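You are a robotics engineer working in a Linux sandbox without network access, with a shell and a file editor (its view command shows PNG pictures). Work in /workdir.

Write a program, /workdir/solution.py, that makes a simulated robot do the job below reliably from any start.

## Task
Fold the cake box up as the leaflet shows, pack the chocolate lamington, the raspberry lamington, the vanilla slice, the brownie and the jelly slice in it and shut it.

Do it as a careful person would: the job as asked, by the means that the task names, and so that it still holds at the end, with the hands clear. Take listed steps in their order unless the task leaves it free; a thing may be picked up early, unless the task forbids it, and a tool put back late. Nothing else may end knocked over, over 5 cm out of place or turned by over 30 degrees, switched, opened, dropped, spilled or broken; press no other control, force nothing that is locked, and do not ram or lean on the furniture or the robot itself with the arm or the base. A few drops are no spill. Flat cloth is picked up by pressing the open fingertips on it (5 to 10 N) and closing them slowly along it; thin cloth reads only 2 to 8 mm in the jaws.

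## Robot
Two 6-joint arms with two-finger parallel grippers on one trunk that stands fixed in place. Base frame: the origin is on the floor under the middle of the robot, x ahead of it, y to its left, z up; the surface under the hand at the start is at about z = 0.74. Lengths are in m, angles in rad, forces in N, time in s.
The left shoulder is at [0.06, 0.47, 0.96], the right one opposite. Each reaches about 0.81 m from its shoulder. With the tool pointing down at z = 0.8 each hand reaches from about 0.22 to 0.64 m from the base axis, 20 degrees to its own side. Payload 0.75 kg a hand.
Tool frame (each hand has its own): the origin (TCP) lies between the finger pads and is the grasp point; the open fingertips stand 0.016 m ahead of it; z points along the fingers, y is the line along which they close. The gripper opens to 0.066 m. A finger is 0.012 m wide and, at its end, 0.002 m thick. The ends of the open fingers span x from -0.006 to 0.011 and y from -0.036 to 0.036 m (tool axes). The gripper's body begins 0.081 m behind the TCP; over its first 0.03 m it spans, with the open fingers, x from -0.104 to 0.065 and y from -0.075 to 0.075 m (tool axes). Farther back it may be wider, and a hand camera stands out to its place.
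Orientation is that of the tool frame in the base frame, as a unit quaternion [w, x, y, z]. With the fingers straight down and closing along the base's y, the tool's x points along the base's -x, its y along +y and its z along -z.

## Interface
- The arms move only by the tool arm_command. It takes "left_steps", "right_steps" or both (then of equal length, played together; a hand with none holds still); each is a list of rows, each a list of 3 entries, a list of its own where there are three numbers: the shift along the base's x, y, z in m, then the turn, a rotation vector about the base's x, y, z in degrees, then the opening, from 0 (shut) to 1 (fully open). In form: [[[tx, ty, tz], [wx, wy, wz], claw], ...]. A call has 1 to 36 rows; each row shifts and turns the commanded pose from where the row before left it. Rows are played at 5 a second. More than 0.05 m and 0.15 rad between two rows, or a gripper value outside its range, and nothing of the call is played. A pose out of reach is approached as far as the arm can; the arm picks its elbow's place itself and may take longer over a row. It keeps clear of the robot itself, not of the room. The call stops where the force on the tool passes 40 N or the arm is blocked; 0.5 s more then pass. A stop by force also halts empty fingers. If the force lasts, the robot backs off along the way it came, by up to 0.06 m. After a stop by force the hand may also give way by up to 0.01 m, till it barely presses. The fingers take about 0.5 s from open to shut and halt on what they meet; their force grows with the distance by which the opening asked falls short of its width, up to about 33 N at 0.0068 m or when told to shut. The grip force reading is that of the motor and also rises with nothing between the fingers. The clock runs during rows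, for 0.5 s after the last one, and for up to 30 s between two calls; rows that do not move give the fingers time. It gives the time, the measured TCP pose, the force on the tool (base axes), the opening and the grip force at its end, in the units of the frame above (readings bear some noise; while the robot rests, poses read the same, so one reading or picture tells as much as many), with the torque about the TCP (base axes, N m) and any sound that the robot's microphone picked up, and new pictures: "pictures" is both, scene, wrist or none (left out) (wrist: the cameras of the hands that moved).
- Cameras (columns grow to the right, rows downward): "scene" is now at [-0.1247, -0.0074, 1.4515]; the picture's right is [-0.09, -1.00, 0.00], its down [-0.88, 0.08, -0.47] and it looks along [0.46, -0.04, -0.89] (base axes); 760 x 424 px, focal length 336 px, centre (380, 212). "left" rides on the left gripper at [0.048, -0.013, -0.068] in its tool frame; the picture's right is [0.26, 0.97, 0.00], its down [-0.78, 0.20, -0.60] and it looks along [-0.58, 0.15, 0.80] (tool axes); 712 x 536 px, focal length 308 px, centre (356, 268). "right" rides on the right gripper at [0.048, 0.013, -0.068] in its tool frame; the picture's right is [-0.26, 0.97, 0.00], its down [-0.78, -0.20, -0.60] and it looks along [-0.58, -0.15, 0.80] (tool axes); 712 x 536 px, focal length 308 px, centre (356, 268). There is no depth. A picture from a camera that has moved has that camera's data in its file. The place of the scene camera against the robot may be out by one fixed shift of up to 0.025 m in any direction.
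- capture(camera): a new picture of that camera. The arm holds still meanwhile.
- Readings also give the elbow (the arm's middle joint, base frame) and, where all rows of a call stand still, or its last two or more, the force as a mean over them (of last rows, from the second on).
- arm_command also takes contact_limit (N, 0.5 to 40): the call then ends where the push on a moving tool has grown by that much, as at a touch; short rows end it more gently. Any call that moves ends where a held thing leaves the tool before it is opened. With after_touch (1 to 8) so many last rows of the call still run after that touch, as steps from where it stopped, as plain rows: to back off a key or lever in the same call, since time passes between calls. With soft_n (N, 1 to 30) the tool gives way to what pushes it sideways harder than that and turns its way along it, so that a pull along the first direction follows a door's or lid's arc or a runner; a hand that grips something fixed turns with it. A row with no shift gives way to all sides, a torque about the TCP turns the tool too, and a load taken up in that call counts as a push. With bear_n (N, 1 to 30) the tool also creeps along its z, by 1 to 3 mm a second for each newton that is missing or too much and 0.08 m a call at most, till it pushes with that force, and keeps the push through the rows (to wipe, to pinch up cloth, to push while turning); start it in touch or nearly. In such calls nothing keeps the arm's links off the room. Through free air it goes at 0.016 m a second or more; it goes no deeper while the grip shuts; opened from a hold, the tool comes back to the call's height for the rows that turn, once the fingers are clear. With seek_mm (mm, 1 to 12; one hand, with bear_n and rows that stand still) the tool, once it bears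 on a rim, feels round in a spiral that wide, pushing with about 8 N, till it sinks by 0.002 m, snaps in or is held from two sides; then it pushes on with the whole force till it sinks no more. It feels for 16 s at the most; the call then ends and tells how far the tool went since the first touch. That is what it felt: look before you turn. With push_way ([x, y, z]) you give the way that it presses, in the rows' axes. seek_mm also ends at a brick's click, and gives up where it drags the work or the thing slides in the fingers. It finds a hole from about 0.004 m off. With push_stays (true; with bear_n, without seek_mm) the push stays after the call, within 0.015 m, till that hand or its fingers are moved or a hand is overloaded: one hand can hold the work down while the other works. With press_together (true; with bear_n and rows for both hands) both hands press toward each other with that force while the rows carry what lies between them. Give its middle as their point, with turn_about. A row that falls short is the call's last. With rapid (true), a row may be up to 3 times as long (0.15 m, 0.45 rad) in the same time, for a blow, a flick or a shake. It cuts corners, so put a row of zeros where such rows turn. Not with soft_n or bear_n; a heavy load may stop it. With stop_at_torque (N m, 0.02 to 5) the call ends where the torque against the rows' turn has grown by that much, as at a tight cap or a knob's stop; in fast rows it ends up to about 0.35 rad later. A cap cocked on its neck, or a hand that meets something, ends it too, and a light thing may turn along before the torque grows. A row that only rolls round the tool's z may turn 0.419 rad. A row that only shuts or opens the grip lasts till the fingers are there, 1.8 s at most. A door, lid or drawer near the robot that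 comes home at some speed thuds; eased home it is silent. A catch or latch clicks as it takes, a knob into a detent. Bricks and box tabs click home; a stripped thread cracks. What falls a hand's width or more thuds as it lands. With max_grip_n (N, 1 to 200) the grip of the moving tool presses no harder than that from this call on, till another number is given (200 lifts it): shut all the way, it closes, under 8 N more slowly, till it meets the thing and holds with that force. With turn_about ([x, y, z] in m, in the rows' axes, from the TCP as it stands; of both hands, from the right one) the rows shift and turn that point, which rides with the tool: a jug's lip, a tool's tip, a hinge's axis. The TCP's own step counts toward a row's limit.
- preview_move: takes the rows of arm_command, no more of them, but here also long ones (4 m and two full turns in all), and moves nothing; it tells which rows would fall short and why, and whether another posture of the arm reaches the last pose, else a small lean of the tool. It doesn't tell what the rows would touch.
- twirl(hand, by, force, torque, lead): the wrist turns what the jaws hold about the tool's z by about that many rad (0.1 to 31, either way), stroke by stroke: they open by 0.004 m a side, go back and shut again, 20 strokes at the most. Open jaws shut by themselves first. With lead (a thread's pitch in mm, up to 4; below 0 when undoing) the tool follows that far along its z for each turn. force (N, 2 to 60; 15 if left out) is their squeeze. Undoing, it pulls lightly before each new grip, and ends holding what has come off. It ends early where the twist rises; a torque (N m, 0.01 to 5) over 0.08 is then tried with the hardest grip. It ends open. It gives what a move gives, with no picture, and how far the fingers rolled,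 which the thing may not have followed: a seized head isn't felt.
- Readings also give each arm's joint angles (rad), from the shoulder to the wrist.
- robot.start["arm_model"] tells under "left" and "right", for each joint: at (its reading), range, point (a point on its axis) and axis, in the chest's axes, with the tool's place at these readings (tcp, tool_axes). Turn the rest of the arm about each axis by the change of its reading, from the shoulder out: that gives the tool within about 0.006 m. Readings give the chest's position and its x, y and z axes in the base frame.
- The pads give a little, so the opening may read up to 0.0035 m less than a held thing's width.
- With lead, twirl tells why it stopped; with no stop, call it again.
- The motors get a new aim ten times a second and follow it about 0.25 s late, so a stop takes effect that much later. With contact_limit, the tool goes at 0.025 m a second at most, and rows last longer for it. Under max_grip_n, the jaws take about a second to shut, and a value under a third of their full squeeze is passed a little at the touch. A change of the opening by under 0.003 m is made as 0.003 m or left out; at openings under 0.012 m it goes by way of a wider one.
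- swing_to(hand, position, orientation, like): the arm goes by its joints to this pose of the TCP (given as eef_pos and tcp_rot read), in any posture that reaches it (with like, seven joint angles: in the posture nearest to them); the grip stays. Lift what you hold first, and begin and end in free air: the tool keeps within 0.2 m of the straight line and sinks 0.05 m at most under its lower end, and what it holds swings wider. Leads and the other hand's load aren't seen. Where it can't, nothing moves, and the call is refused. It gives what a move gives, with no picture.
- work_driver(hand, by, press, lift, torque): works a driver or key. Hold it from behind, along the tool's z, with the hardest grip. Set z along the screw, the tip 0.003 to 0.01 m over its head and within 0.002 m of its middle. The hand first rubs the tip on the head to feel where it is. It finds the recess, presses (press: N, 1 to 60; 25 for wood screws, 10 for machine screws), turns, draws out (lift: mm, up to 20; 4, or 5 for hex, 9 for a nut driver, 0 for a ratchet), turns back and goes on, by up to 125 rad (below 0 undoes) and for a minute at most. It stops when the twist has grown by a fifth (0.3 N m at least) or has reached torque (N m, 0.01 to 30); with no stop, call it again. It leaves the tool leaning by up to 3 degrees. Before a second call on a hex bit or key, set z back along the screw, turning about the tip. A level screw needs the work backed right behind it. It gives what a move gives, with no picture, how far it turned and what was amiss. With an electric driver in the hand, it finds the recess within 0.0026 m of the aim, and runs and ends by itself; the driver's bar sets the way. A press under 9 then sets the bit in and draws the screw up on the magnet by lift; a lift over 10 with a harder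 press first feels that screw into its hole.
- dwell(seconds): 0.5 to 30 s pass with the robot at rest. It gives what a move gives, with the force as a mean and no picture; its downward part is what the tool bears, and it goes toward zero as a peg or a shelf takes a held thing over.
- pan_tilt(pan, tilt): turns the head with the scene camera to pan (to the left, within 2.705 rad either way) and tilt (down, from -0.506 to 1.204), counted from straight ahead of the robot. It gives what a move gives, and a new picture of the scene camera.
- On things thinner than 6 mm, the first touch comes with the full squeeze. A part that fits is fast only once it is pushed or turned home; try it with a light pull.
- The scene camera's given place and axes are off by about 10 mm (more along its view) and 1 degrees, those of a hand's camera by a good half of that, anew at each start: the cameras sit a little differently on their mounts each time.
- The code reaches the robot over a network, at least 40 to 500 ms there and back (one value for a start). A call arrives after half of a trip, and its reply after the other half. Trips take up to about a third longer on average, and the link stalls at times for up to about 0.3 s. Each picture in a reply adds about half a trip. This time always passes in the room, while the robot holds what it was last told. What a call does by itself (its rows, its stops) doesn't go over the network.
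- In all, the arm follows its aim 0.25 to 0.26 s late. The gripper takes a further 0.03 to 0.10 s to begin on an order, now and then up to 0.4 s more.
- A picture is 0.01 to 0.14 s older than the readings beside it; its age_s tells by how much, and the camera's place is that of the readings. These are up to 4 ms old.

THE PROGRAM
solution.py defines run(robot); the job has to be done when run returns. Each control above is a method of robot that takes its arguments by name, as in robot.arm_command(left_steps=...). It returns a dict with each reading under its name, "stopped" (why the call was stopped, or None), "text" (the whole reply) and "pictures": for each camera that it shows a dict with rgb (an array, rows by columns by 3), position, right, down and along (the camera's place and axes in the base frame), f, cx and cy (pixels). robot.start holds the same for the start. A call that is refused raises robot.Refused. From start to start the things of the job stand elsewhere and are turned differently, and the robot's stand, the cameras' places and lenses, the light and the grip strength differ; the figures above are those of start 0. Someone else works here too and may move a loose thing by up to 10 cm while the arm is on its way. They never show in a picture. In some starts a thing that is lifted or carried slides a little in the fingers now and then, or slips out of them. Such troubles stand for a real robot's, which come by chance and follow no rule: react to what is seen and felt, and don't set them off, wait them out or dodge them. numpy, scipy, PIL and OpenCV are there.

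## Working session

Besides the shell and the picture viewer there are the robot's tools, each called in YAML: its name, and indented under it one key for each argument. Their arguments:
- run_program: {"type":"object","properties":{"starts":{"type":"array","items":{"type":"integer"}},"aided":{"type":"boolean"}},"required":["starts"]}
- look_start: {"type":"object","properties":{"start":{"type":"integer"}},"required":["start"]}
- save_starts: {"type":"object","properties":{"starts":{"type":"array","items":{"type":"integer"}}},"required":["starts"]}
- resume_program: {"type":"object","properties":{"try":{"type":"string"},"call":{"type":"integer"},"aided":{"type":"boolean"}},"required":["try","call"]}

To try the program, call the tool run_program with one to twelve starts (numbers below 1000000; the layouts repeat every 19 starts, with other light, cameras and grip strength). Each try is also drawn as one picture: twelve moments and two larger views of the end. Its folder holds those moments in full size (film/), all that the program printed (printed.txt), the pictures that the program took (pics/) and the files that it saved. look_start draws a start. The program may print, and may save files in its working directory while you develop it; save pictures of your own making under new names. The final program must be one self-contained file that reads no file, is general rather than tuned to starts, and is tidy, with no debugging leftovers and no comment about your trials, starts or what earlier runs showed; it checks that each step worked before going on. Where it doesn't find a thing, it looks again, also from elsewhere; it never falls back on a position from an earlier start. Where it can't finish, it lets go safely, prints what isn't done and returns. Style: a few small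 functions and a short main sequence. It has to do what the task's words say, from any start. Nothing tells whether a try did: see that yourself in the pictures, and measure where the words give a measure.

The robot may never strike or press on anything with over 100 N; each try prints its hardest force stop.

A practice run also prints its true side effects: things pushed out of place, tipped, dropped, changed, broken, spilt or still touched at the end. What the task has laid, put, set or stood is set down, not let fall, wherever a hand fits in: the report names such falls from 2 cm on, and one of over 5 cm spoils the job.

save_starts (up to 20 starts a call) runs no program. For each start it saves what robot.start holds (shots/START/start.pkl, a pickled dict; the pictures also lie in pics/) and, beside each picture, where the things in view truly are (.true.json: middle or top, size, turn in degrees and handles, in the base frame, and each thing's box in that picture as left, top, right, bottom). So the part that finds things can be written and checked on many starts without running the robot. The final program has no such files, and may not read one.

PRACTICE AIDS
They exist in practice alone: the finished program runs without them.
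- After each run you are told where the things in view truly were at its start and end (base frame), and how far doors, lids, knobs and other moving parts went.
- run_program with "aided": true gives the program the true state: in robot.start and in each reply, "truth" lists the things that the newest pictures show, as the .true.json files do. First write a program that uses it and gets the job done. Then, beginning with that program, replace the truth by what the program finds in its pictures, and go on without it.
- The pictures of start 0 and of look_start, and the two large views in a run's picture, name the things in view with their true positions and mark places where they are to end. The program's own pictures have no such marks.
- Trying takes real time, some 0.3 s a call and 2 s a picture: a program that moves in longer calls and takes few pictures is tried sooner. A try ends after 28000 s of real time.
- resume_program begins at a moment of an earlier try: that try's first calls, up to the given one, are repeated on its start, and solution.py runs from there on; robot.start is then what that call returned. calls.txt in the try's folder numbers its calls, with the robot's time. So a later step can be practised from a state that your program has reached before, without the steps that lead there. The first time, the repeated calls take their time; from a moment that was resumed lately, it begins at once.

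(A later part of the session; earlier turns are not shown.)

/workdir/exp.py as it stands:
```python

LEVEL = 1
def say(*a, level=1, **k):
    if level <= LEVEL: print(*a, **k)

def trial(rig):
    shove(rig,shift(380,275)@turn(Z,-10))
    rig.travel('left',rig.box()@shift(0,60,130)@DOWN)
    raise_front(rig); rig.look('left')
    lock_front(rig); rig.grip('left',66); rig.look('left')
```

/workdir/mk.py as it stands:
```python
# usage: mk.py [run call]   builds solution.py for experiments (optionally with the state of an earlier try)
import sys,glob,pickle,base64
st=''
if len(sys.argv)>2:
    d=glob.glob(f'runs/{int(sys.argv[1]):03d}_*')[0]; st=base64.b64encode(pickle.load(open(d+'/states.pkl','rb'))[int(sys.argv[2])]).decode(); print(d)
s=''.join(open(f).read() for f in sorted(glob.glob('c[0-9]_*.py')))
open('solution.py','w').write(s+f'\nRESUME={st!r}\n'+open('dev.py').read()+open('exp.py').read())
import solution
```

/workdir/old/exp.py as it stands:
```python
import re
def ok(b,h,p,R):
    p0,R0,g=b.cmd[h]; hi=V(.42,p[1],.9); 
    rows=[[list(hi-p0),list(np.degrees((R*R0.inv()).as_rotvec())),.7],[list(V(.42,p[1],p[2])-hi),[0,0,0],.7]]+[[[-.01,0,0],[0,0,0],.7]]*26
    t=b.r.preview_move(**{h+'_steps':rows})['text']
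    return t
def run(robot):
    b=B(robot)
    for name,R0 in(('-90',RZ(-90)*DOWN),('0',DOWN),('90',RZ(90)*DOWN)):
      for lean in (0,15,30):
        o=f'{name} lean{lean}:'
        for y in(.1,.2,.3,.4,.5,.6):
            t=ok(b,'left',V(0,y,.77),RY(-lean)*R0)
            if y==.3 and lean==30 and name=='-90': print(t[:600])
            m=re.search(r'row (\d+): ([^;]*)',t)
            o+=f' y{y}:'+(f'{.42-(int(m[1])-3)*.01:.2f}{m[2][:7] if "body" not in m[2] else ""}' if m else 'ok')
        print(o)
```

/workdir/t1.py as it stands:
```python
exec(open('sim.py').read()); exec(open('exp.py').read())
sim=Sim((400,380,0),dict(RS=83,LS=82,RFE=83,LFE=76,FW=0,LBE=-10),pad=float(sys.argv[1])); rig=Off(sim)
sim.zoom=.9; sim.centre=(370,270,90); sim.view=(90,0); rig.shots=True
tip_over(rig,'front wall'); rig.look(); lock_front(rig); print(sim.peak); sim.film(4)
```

View /workdir/a.png

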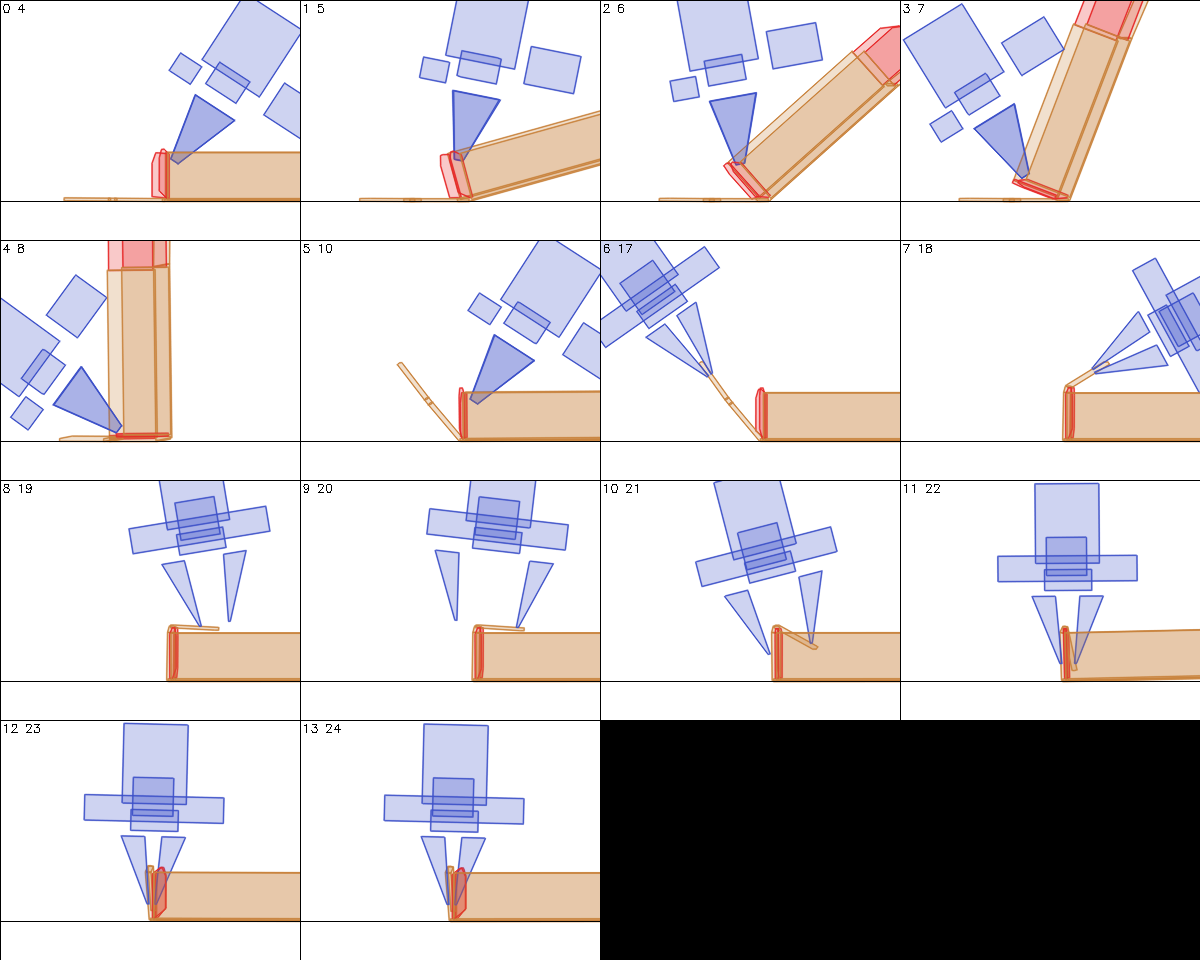

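```bash
cd /workdir; ls; wc -l c*.py dev.py exp.py sim.py t1.py mk.py
```

```text
a.png
c1_geo.py
c2_pic.py
c3_rig.py
c4_fold.py
c5_front.py
dev.py
exp.py
f.sh
kin.py
last.sh
maps.py
mk.py
mk.sh
mont.py
old
ortho.py
pics
pinch.py
runs
s1.py
s2.py
s3.py
shots
sim.py
solution.py
start0
t1.py
t2.py
t3.py
t4.py
t5.py
t6.py
t7.py
vis.py
xlib.py
xlib2.py
  151 c1_geo.py
  117 c2_pic.py
  339 c3_rig.py
  170 c4_fold.py
  190 c5_front.py
  105 dev.py
   10 exp.py
  146 sim.py
    4 t1.py
    8 mk.py
 1240 total
```

```bash
cd /workdir; cat c1_geo.py c2_pic.py
```

```text
"""Folds the cake box, packs the five cakes and shuts the lid.

Lengths are in mm and angles in degrees. World: the robot's base axes, with z = 0 on the table.
Box frame: origin under the middle of the base, x toward the right side, y toward the lid.
"""
import cv2
import numpy as np
from scipy.ndimage import map_coordinates
from scipy.optimize import least_squares
from scipy.spatial.transform import Rotation

TABLE_Z = 0.74
X, Y, Z = np.eye(3)


class Failed(Exception):
    """A step that did not work, even when tried again."""


# ---------------------------------------------------------------- geometry

def pose(R=np.eye(3), p=(0, 0, 0)):
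    T = np.eye(4)
    T[:3, :3], T[:3, 3] = R, p
    return T


def shift(x=0., y=0., z=0.):
    return pose(p=(x, y, z))


def turn(axis, degrees=1., about=(0, 0, 0)):
    R = Rotation.from_rotvec(np.radians(degrees) * np.asarray(axis, float)).as_matrix()
    return pose(R, about - R @ about)


def carry(T, points):
    return np.asarray(points, float) @ T[:3, :3].T + T[:3, 3]


def gap(A, B):
    """Shift and turn (rotation vector) that lead from pose A to pose B."""
    return np.r_[B[:3, 3] - A[:3, 3], Rotation.from_matrix(B[:3, :3] @ A[:3, :3].T).as_rotvec(degrees=True)]


def nudge(T, d):
    """Pose T shifted by d[:3] and turned by d[3:] about its own origin."""
    return shift(*d[:3]) @ turn(d[3:], about=T[:3, 3]) @ T


def sin(degrees):
    return np.sin(np.radians(degrees))


def cos(degrees):
    return np.cos(np.radians(degrees))


def heading(v):
    return np.degrees(np.arctan2(v[1], v[0]))


inv, norm = np.linalg.inv, np.linalg.norm
DOWN = turn(Y, 180)
TIPS = shift(4, 0, 16)      # from the TCP to the point between the fingertips


# ---------------------------------------------------------------- the card blank

def rectangle(x0, x1, y0, y1):
    return [(x0, y0), (x1, y0), (x1, y1), (x0, y1)]


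def mirrored(outline, sx=-1, sy=1):
    return [(sx * x, sy * y) for x, y in outline][::sx * sy]


SIDE = rectangle(91.5, 144.5, -93, 93)
EAR = [(94, -93), (94, -152), (131, -152), (143, -134), (143, -93)]
WING = [(87, 153), (97, 157), (108, 166), (119, 182), (129, 204), (129, 310), (87, 327)]
INNER = [(32, -205.7), (34, -208.7), (66, -208.7), (68, -205.7), (86.5, -205.7), (88.5, -156.5)]
# panel: (parent, a point of its crease, the way it sticks out, outline), all as the blank lies flat
PANELS = {
    'base': (None, (0, 0), 0, rectangle(-91.5, 91.5, -96.5, 96.5)),
    'right side': ('base', (91.5, 0), 0, SIDE),
    'left side': ('base', (-91.5, 0), 180, mirrored(SIDE)),
    'right front ear': ('right side', (118.5, -93), -90, EAR),
    'left front ear': ('left side', (-118.5, -93), -90, mirrored(EAR)),
    'right back ear': ('right side', (118.5, 93), 90, mirrored(EAR, 1, -1)),
    'left back ear': ('left side', (-118.5, 93), 90, mirrored(EAR, -1, -1)),
    'front wall': ('base', (0, -96.5), -90, rectangle(-91.5, 91.5, -149.5, -96.5)),
    'wall top': ('front wall', (0, -149.5), -90, rectangle(-88.5, 88.5, -156.5, -149.5)),
    'inner wall': ('wall top', (0, -156.5), -90, INNER + mirrored(INNER)),
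    'back wall': ('base', (0, 96.5), 90, rectangle(-91.5, 91.5, 96.5, 150)),
    'lid': ('back wall', (0, 150), 90, rectangle(-87, 87, 150, 333)),
    'lid flap': ('lid', (0, 333), 90, [(78, 333), (67, 377), (-67, 377), (-78, 333)]),
    'right lid wing': ('lid', (87, 257), 0, WING),
    'left lid wing': ('lid', (-87, 257), 180, mirrored(WING)),
}
NAMES = list(PANELS)
CREASES = NAMES[1:]


def flat_hinge(name):
    """Frame on a crease of the flat blank: x out along the panel, z up."""
    _, point, way, _ = PANELS[name]
    return shift(*point) @ turn(Z, way)


def panel_frames(box, angles):
    """For each panel, the pose that takes its flat outline (mid-thickness at z = 0) into the world."""
    frames = {'base': box @ shift(z=1.5)}
    for name, angle in zip(CREASES, angles):
        H = flat_hinge(name)
        frames[name] = frames[PANELS[name][0]] @ turn(H[:3, 1], -angle, H[:3, 3])
    return frames


def hangs_on(name, crease):
    return name is not None and (name == crease or hangs_on(PANELS[name][0], crease))


def edge_samples(step=5):
    """Points along the upper and lower edges of all panels: panel number, place, direction."""
    rows = []
    for i, name in enumerate(NAMES):
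        P = np.array(PANELS[name][3], float)
        for a, b in zip(P, np.roll(P, -1, 0)):
            n = int(norm(b - a) // step)
            rows += [(i, *(a + (j + .5) / n * (b - a)), z, *(b - a) / norm(b - a), 0)
                     for j in range(n) for z in (-1.5, 1.5)]
    rows = np.array(rows)
    return rows[:, 0].astype(int), rows[:, 1:4], rows[:, 4:]


EDGE_PANEL, EDGE_POINT, EDGE_WAY = edge_samples()
MOVES_WITH = np.array([[hangs_on(name, crease) for crease in CREASES] for name in NAMES])


def set_after(angle, hold=0.):
    """Where a crease comes to rest after it was bent to this angle and held for so many seconds."""
    return np.maximum(0., (.6 + .003 * hold) * (angle - 15))



def shared(rest, total):
    """How creases in a row share a bend: they spring alike, and the last one yields to what is too much for that."""
    spring = 15 + .75 * np.maximum(rest, 0)
    angles = rest + spring * np.clip((total - sum(rest)) / sum(spring), 0, 1)
    angles[-1] += total - sum(angles)
    return angles

# ---------------------------------------------------------------- pictures

class Picture:
    """A camera's picture, with maps of what is table, card and robot."""

    def __init__(self, data):
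        self.f, self.centre = data['f'], np.array([data['cx'], data['cy']]) - .5
        axes = Rotation.from_matrix(np.c_[data['right'], data['down'], data['along']]).as_matrix()
        self.given = pose(axes, 1000 * (np.array(data['position']) - TABLE_Z * Z))
        self.rgb = cv2.GaussianBlur(data['rgb'].astype(np.float32), (0, 0), .7) + 1
        self.grey = self.rgb.mean(2)
        self.red, self.warm = (np.log(self.rgb[..., i] / self.rgb[..., i + 1]) for i in (0, 1))
        table = (self.red < -.06) & (self.warm > 0) & (self.grey > 50)
        card = (abs(self.red - .19) < .16) & (abs(self.warm - .33) < .18) & (self.grey > 80)
        green, brown, self.light = (np.median(image[where]) if where.sum() > 300 else usual for image, where, usual in
                                    ((self.red, table, -.17), (self.red, card, .13), (self.grey, card, 150)))
        dim = self.grey < .42 * self.light
        size = np.ones((5, 5) if self.f > 0 and len(dim) < 500 else (15, 15), np.uint8)
        self.dark = cv2.dilate(cv2.morphologyEx(dim.astype(np.uint8), cv2.MORPH_OPEN, size), np.ones((5, 5))) > 0
        self.card = np.clip(2 * (self.red - green) / (brown - green) - 1, -1, 1)      # 1 card, -1 table, 0 neither
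        self.card[(self.card > 0) & (self.warm < .13)] = 0
        self.card[dim] = .7
        self.card[self.dark] = 0

    def project(self, camera, points):
        d = (points - camera[:3, 3]) @ camera[:3, :3]
        return self.centre + self.f * d[..., :2] / np.maximum(d[..., 2:], 1), d[..., 2]

    def on_plane(self, camera, pixels, z=0.):
        rays = np.c_[(np.asarray(pixels) - self.centre) / self.f, np.ones(len(pixels))] @ camera[:3, :3].T
        return camera[:3, 3] + rays * ((z - camera[2, 3]) / rays[:, 2:])

    def fill(self, mask, camera, corners, value=1):
        """Draws a flat polygon, cut off where it passes behind the camera."""
        depth, kept = (corners - camera[:3, 3]) @ camera[:3, 2] - 15, []
        for i in range(len(corners)):
            if (depth[i - 1] > 0) != (depth[i] > 0):
                kept.append(corners[i] + (corners[i - 1] - corners[i]) * depth[i] / (depth[i] - depth[i - 1]))
            if depth[i] > 0:
                kept.append(corners[i])
        if kept:
            cv2.fillPoly(mask, [np.round(16 * self.project(camera, np.array(kept))[0]).astype(np.int32)], value, shift=4)

    def silhouette(self, camera, frames):
        mask = np.zeros(self.grey.shape, np.uint8)
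        for name, T in frames.items():
            outline = np.array(PANELS[name][3], float)
            for z in (-1.5, 0, 1.5):
                self.fill(mask, camera, carry(T, np.c_[outline, np.full(len(outline), z)]))
        return mask

    def outline_points(self, camera, frames):
        """The model's edge points on its silhouette: panel, place, pixel and outward normal in the picture."""
        T = np.array([frames[name] for name in NAMES])[EDGE_PANEL]
        P = np.einsum('nij,nj->ni', T[:, :3, :3], EDGE_POINT) + T[:, :3, 3]
        uv, depth = self.project(camera, P)
        along = self.project(camera, P + .5 * np.einsum('nij,nj->ni', T[:, :3, :3], EDGE_WAY))[0] - uv
        n = along[:, ::-1] * [1, -1] / (norm(along, axis=1)[:, None] + 1e-9)
        mask = self.silhouette(camera, frames)
        ahead, behind = (sample(mask, uv + k * n, 0) for k in (1.2, -1.2))
        n[ahead > behind] *= -1
        keep = ((ahead != behind) & (depth > 20) & (sample(mask, uv + 4 * n, 0) == 0)
                & (uv > 3).all(1) & (uv < np.array(mask.shape[::-1]) - 4).all(1))
        return EDGE_PANEL[keep], P[keep], uv[keep], n[keep]

    def find_edges(self, uv, n, reach):
        """How far along n the card really ends, and whether such an edge shows at all."""
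        w = max(3, reach // 4)
        s = np.arange(-reach - w, reach + w + 1)
        sums = np.c_[np.zeros(len(uv)), np.cumsum(sample(self.card, uv[:, None] + s[:, None] * n[:, None]), 1)]
        i = np.arange(w, len(s) - w)
        inside, outside = (sums[:, i] - sums[:, i - w]) / w, (sums[:, i + 1] - sums[:, i + 1 + w]) / w
        clear = np.minimum(inside, outside) > .4
        best = (np.where(clear, inside + outside, -2) - .2 * abs(s[i]) / reach).argmax(1)
        r, k = np.arange(len(uv)), i[best]
        return s[k] + (sums[r, k + 3] - sums[r, k - 2]) / 2, clear[r, best]


def sample(image, pixels, order=1):
    return map_coordinates(image, [pixels[..., 1], pixels[..., 0]], order=order, mode='nearest')


def finger_edges(width):
    """Points on the fingers' outlines (frame between the fingertips), their direction, and the way into the finger."""
    rows = []
    for s in (1, -1):
        near, far = np.array([4.9, s * width / 2, 0]), np.array([-4.8, s * width / 2, 0])
        outer, up_far, up_near = near + s * 2.45 * Y, np.array([-.352, s * .095, -1]), np.array([.213, s * .4, -1])
        for a, b, inward, n in ((near - 2 * X, far + 2 * X, -Z, 6), (far + 3 * up_far, far + 40 * up_far, X, 10),
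                                (outer + 3 * up_near, outer + 22 * up_near, -X, 10)):
            rows += [(a + u * (b - a), (b - a) / norm(b - a), inward) for u in np.linspace(0, 1, n)]
    return [np.array(column) for column in zip(*rows)]


def camera_mount(picture, given, width):
    """The hand camera's pose against the fingertips, from how the open fingers show in its picture."""
    P, way, inward = finger_edges(width)

    def outline(camera, moved=0):
        uv, along, into = (picture.project(camera, P - moved + .1 * d)[0] for d in (0, way, inward))
        n = (along - uv)[..., ::-1] * [1, -1]
        return uv, -n / norm(n, axis=-1, keepdims=True) * np.sign(((into - uv) * n).sum(-1, keepdims=True))

    grid = np.stack(np.meshgrid(*[np.arange(-18, 19, 2.)] * 3), -1).reshape(-1, 1, 3)
    uv, n = outline(given, grid)
    soft = cv2.GaussianBlur(np.clip(picture.grey, 60, 100), (0, 0), 3)
    d = np.r_[grid[(sample(soft, uv + 6 * n) - sample(soft, uv - 6 * n)).sum(1).argmax(), 0], 0, 0, 0]
    for reach in (10, 4):
        uv, n = outline(nudge(given, d))
        line = uv[:, None] + np.arange(-reach, reach + .1, .25)[:, None] * n[:, None]
        step = sample(picture.grey, line + n[:, None]) - sample(picture.grey, line - n[:, None])
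        edge, seen = line[np.arange(len(uv)), step.argmax(1)], step.max(1) > 15
        d = least_squares(lambda d: np.r_[((outline(nudge(given, d))[0] - edge) * n).sum(1) * seen, d[:3] / 12, d[3:] / .5],
                          d, loss='soft_l1').x
    return nudge(given, d)
```

```bash
cd /workdir; cat c3_rig.py
```

```text
# ---------------------------------------------------------------- the arms

ROBOT_FRONT = 175
# Balls that cover the gripper with its cameras: x, y, z from the point between the fingertips, and radius.
HAND = np.array([(0, 0, -30, 30), (0, 50, -70, 22), (0, -50, -70, 22), (0, 55, -98, 25), (0, -55, -98, 25), (0, 0, -98, 25),
                 (38, 0, -87, 25), (-85, 0, -119, 30), (0, 0, -140, 42), (0, 0, -190, 42)])


def apart(A, B):
    """The clear space between two grippers at these poses."""
    a, b = carry(A, HAND[:, :3]), carry(B, HAND[:, :3])
    return (norm(a[:, None] - b, axis=2) - HAND[:, 3:] - HAND[:, 3]).min()


class Arm:
    """Kinematics of one arm. Its poses are those of the point between the fingertips."""
    JOINTS = [0, 1, 3, 4, 5, 6]
    STIFFNESS = np.array([43, 265, 227, 10.4, 37, 10.4])    # N m for each rad

    def __init__(self, start, hand):
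        model, chest = start['arm_model'][hand], 1000 * (np.array(start['chest position']) - TABLE_Z * Z)
        self.at, self.range = (np.degrees(model[key])[self.JOINTS] for key in ('at', 'range'))
        self.points = 1000 * np.array(model['point'])[self.JOINTS] + chest
        self.axes = np.array(model['axis'])[self.JOINTS]
        self.axes /= norm(self.axes, axis=1)[:, None]
        tool = Rotation.from_matrix(np.transpose(model['tool_axes'])).as_matrix()
        self.home = pose(tool, 1000 * np.array(model['tcp']) + chest) @ TIPS
        self.shoulder = self.points[1]

    def forward(self, q):
        """The pose at these joint angles, and how it shifts and turns with each degree of each joint."""
        T, axes, points = np.eye(4), [], []
        for axis, point, angle in zip(self.axes, self.points, q - self.at):
            axes.append(T[:3, :3] @ axis)
            points.append(carry(T, point))
            T = T @ turn(axis, angle, point)
        T = T @ self.home
        return T, np.c_[np.radians(np.cross(axes, T[:3, 3] - np.array(points))), axes].T

    def inverse(self, goal, q):
        """Joint angles near q for this pose; where it is out of reach, for one close to it."""
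        weight = np.array([1, 1, 1, 1.5, 1.5, 1.5])
        for _ in range(40):
            T, J = self.forward(q)
            J, e = J * weight[:, None], gap(T, goal) * weight
            step = np.linalg.solve(J.T @ J + (.002 + 1e-3 * e @ e) * np.eye(6), J.T @ e)
            q = q + step / max(1, abs(step).max() / 20)
            if abs(step).max() < .005:
                break
        return q

    def strain(self, q, push):
        """How far past q the joints must aim for the fingertips to push with this force."""
        return np.degrees(np.degrees(self.forward(q)[1][:3]).T @ push / 1000 / self.STIFFNESS)

    def posture(self, goal):
        """The elbow-up joint angles for a pose, with the wrist rolled as little as may be."""
        way = heading(goal[:3, 3] - self.shoulder)
        roll = (heading(-goal[:3, 0] + goal[:3, 2] * goal[2, 0] / (goal[2, 2] - 1)) - way + 180) % 360 - 180
        return self.inverse(goal, np.array([-way, -10, 100, 0, 75, roll]))


# ---------------------------------------------------------------- what is known, and how it is kept up to date

# Places in the state: each arm's joint offsets and what is left of its error where it now is,
# the error of the scene camera, the box's pose (x, y, z, roll, pitch, yaw) and its crease angles.
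OFFSET = {'left': slice(0, 6), 'right': slice(6, 12)}
LOCAL = {'left': slice(12, 18), 'right': slice(18, 24), 'scene': slice(24, 30)}
BOX, ANGLES, STATE = slice(30, 36), slice(36, 50), 50
FINENESS = 1 / np.array([.1, .1, .1, .08, .08, .08])
LOCAL_SPREAD = np.array([2, 2, 2.5, .5, .5, .5])


class Rig:
    """The robot together with a Kalman filter over its own errors and the state of the box."""

    def __init__(self, robot):
        self.robot, self.now, self.solved = robot, dict(robot.start), {}
        self.arms = {hand: Arm(robot.start, hand) for hand in OFFSET}
        self.x = np.zeros(STATE)
        self.P = np.diag(np.r_[[2.5] * 12, LOCAL_SPREAD, LOCAL_SPREAD, [15] * 3, [1.2] * 3, [.05] * 20] ** 2)
        self.aim = {hand: self.reading(hand) for hand in OFFSET}        # where the motors were told to go
        self.trim = {hand: np.zeros(6) for hand in OFFSET}              # what the aim needs on top to get there
        self.going = {hand: np.zeros(6) for hand in OFFSET}             # which way each joint last moved
        self.jaws = {hand: 66. for hand in OFFSET}
        self.mount = {}

    # readings

    def joints(self, hand):
        """The joint angles, steadied by the finer reading of the tool's pose."""
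        key = (*self.now[hand + '_eef_pos'], *self.now[hand + '_tcp_rot'])
        if key not in self.solved:
            rough = np.degrees(self.now[hand + '_joint angles'])[Arm.JOINTS]
            T, J = self.arms[hand].forward(rough)
            J, e = J * FINENESS[:, None], gap(T, self.reading(hand)) * FINENESS
            self.solved[key] = rough + np.linalg.solve(J.T @ J + 150 * np.eye(6), J.T @ e)
        return self.solved[key]

    def reading(self, hand):
        R = Rotation.from_quat(np.roll(self.now[hand + '_tcp_rot'], -1)).as_matrix()
        return pose(R, 1000 * (np.array(self.now[hand + '_eef_pos']) - TABLE_Z * Z)) @ TIPS

    def tool(self, hand, x=None):
        x = self.x if x is None else x
        return nudge(self.arms[hand].forward(self.joints(hand) + x[OFFSET[hand]])[0], x[LOCAL[hand]])

    def width(self, hand):
        return 1000 * self.now[hand + '_width']

    def squeeze(self, hand):
        return self.now[hand + '_grasp_force']

    def force(self, hand):
        return np.array(self.now[hand + '_force'])

    def give(self, hand):
        """About how many mm the arm yields to each newton that it presses down with."""
        return norm((self.tool(hand)[:3, 3] - self.arms[hand].shoulder)[:2]) ** 2 / 4e5

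    # the box

    def box(self, x=None):
        p = (self.x if x is None else x)[BOX]
        return shift(*p[:3]) @ turn(Z, p[5]) @ turn(Y, p[4]) @ turn(X, p[3])

    def frames(self, x=None):
        return panel_frames(self.box(x), (self.x if x is None else x)[ANGLES])

    def bent(self, angles):
        """The panels' frames if these creases stood at other angles."""
        return panel_frames(self.box(), [angles.get(name, self.angle(name)) for name in CREASES])

    def hinge(self, name):
        return self.frames()[PANELS[name][0]] @ flat_hinge(name)

    def angle(self, name):
        return self.x[ANGLES][CREASES.index(name)]

    def forget(self, i, value, spread):
        self.P[i, :] = self.P[:, i] = 0
        self.x[i], self.P[i, i] = value, spread ** 2

    def expect(self, name, angle, spread):
        self.forget(ANGLES.start + CREASES.index(name), angle, spread)

    def disturbed(self, mm=8., degrees=3., moved=np.eye(4)):
        """The box has been handled: moved on the table as given, and by about so much more."""
        T = moved @ self.box()
        self.x[BOX][[0, 1, 5]] = T[0, 3], T[1, 3], heading(T[:3, 0])
        self.P[BOX, BOX] += np.diag([mm, mm, 0, 0, 0, degrees]) ** 2

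    # looking

    def capture(self, camera):
        reply = self.robot.capture(camera=camera)
        self.now.update(reply)
        picture = Picture(reply['pictures'][camera])
        picture.name = camera
        if camera != 'scene' and camera not in self.mount:
            self.mount[camera] = camera_mount(picture, inv(self.reading(camera)) @ picture.given, self.width(camera))
        return picture

    def camera(self, picture, x=None):
        x = self.x if x is None else x
        if picture.name == 'scene':
            return nudge(picture.given, x[LOCAL['scene']])
        return self.tool(picture.name, x) @ self.mount[picture.name]

    def sensitivity(self, picture, x, panels, P, n):
        """How many pixels each model point moves along n for a unit of each state."""
        camera, frames, name = self.camera(picture, x), self.frames(x), picture.name
        d = (P - camera[:3, 3]) @ camera[:3, :3]
        G = picture.f / d[:, 2:] * np.c_[n, -(n * d[:, :2]).sum(1) / d[:, 2]] @ camera[:3, :3].T

        def rigid(centre):
            return np.c_[G, np.radians(np.cross(P - centre, G))]

        J = np.zeros((len(P), STATE))
        J[:, LOCAL[name]] = -rigid((camera if name == 'scene' else self.tool(name, x))[:3, 3])
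        if name != 'scene':
            J[:, OFFSET[name]] = J[:, LOCAL[name]] @ self.arms[name].forward(self.joints(name))[1]
        J[:, BOX] = rigid(x[BOX][:3])
        J[:, BOX][:, 3:] = J[:, BOX][:, 3:] @ turn(Z, x[BOX][5])[:3, :3]
        for i, crease in enumerate(CREASES):
            H = frames[crease] @ flat_hinge(crease)
            J[:, ANGLES.start + i] = -rigid(H[:3, 3])[:, 3:] @ H[:3, 1] * MOVES_WITH[panels, i]
        return J

    def fit(self, picture, x, reaches=(40, 25, 25, 15, 10, 6, 4, 4)):
        """Fits the model's outline to the picture, beginning at state x. Gives state, covariance and a score."""
        prior = inv(self.P)
        information = prior
        for reach in reaches:
            panels, P, uv, n = picture.outline_points(self.camera(picture, x), self.frames(x))
            offset, seen = picture.find_edges(uv, n, reach)
            J, offset = self.sensitivity(picture, x, panels[seen], P[seen], n[seen]), offset[seen]
            step, spread = np.zeros(STATE), max(1, reach / 6)
            for _ in range(6):
                weight = .15 / (spread ** 2 + (offset - J @ step) ** 2)
                information = prior + J.T @ (J * weight[:, None])
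                step = np.linalg.solve(information, J.T @ (weight * offset) - prior @ (x - self.x))
            x = x + step
        return x, inv(information), self.agreement(picture, x)

    def agreement(self, picture, x):
        """Share of the picture's card and table near the model's outline that is as the model has it."""
        mask = picture.silhouette(self.camera(picture, x), self.frames(x))
        near = cv2.dilate(mask, np.ones((25, 25))) > 0
        band = near & (cv2.erode(mask, np.ones((25, 25))) == 0)
        wrong = np.maximum(0, picture.card * (1 - 2. * mask))[near].sum()
        return 1 - wrong / (abs(picture.card[band]).sum() + 1)

    def look(self, camera):
        picture = self.capture(camera)
        self.disturbed(1, .3)
        self.x, self.P, self.score = self.fit(picture, self.x)
        return picture

    # moving

    def motors(self, hand, goal, q):
        """The angles near q that the motors must read for the fingertips to be at goal."""
        offset = self.x[OFFSET[hand]]
        return self.arms[hand].inverse(nudge(goal, -self.x[LOCAL[hand]]), q + offset) - offset

    def lead(self, hand, angles):
        """Poses to aim at for these joint angles: each joint trails its aim by its friction."""
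        arm, last, poses = self.arms[hand], self.joints(hand), []
        for q in angles:
            reach = norm((arm.forward(q)[0][:3, 3] - arm.shoulder)[:2])
            self.going[hand], last = np.clip(self.going[hand] + (q - last) / .15, -1, 1), q
            poses.append(arm.forward(q + self.going[hand] * [.1, .33 + reach / 1200, .3, .1, .1, .1])[0])
        return poses

    def rows(self, hand, way, mm, degrees):
        """Rows for arm_command that lead through (pose as read, opening) waypoints."""
        rows = []
        for T, jaws in way:
            T = nudge(T, self.trim[hand])
            d = gap(self.aim[hand], T)
            n = int(max(norm(d[:3]) / mm, norm(d[3:]) / degrees) - .01) + 1
            for i in range(n):
                step = gap(*(nudge(self.aim[hand], d * j / n) @ inv(TIPS) for j in (i, i + 1)))
                opening = self.jaws[hand] + (jaws - self.jaws[hand]) * (i + 1) / n
                rows.append([list(step[:3] / 1000), list(step[3:]), float(np.clip(opening / 66, 0, 1))])
            self.aim[hand], self.jaws[hand] = T, jaws
        return rows

    def play(self, ways, mm=10., degrees=4., **options):
        """Moves one or both hands through waypoints as read. Tells whether they got through unhindered."""
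        rows = {hand: self.rows(hand, way, mm, degrees) for hand, way in ways.items()}
        count, before = max(map(len, rows.values())), {hand: self.joints(hand) for hand in ways}
        for hand in rows:
            rows[hand] += [[[0, 0, 0], [0, 0, 0], rows[hand][-1][2]]] * (count - len(rows[hand]))
        for i in range(0, count, 36):
            self.now.update(self.robot.arm_command(**{h + '_steps': r[i:i + 36] for h, r in rows.items()}, **options))
            hindered = bool(self.now['stopped']) or 'out of reach' in self.now['text']
            if hindered:
                break
        for hand in ways:
            if hindered:
                self.aim[hand], self.trim[hand] = self.reading(hand), np.zeros(6)
            kept, i = np.exp(-norm(self.joints(hand) - before[hand]) / 60), LOCAL[hand]
            self.x[i] *= kept
            self.P[i, :] *= kept
            self.P[:, i] *= kept
            self.P[i, i] += np.diag((1.02 - kept ** 2) * LOCAL_SPREAD ** 2)
        return not hindered

    def solve(self, hand, poses):
        angles = [self.joints(hand)]
        for goal in poses:
            angles.append(self.motors(hand, goal, angles[-1]))
        return angles[1:]

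    def margin(self, hand, poses, alone=False):
        """By how much the joints keep inside their ranges and the hand off the robot; below 0 if out of reach."""
        arm, other = self.arms[hand], self.tool('right' if hand == 'left' else 'left')
        q, least = arm.posture(poses[0]), 180
        for goal in poses:
            q = self.motors(hand, goal, q)
            missed = norm(gap(arm.forward(q + self.x[OFFSET[hand]])[0], nudge(goal, -self.x[LOCAL[hand]])))
            room = min((carry(goal, HAND[:, :3])[:, 0] - HAND[:, 3]).min() - ROBOT_FRONT, 180 if alone else apart(goal, other))
            least = min(least, *(q - arm.range[:, 0]), *(arm.range[:, 1] - q), room, 180 if missed < 1 else -missed)
        return least

    def as_read(self, hand, way):
        poses, jaws, pushes = zip(*[(*waypoint, 0 * Z)[:3] for waypoint in way])
        angles = [q + self.arms[hand].strain(q, push) for q, push in zip(self.solve(hand, poses), pushes)]
        return list(zip(self.lead(hand, angles), jaws))

    def move(self, hand, *way, **options):
        """Moves a hand through waypoints: (pose, opening), or (pose, opening, force to push with)."""
        return self.play({hand: self.as_read(hand, way)}, **options)

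    def grip(self, hand, jaws, newtons=200):
        self.jaws[hand] = jaws
        self.play({hand: [(nudge(self.aim[hand], -self.trim[hand]), jaws)]}, max_grip_n=newtons)

    def settle(self, hand, goal, jaws, tolerance=1., tries=3):
        """Goes to a pose in free air and corrects what the soft joints fall short of it."""
        if not self.move(hand, (goal, jaws), mm=15):
            return False
        for _ in range(tries):
            error = gap(self.tool(hand), goal)
            say(error, end='', level=2)
            if norm(error[:3]) < tolerance and norm(error[3:]) < tolerance:
                break
            self.trim[hand] = np.clip(self.trim[hand] + error, -15, 15)
            self.move(hand, (goal, jaws))
        say(gap(self.tool(hand), goal), level=2)
        return norm(gap(self.tool(hand), goal)[:3]) < 5

    def press(self, hand, goal, jaws, newtons):
        """Presses the fingertips down at this pose till the arm bears about this force."""
        asked = newtons
        for _ in range(4):
            self.move(hand, (goal, jaws, -asked * Z), mm=5)
            missing = newtons - self.force(hand)[2]
            if missing < 3:
                break
            asked += min(missing, 10)
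        return asked

    def travel(self, hand, goal, jaws=66., height=110.):
        """Goes to a pose by way of a safe height, turning the joints evenly."""
        arm, here = self.arms[hand], self.tool(hand)
        up, over = (shift(z=max(0, height - T[2, 3])) @ T for T in (here, goal))
        q0, q1 = self.motors(hand, up, self.joints(hand)), self.motors(hand, over, arm.posture(over))
        a, b = (arm.forward(q)[0][:3, 3] for q in (q0, q1))
        angles = [q0]
        for u in np.linspace(0, 1, int(abs(q1 - q0).max() // 7) + 2)[1:]:
            q = q0 + u * (q1 - q0)
            angles.append(arm.inverse(pose(arm.forward(q)[0][:3, :3], a + u * (b - a)), q))
        poses = self.lead(hand, angles + [self.motors(hand, goal, q1)])
        self.trim[hand] *= [.5, .5, 1, .5, .5, .5]
        return self.play({hand: [(T, jaws if i else self.jaws[hand]) for i, T in enumerate(poses)]}, 35, 8, max_grip_n=200)
```

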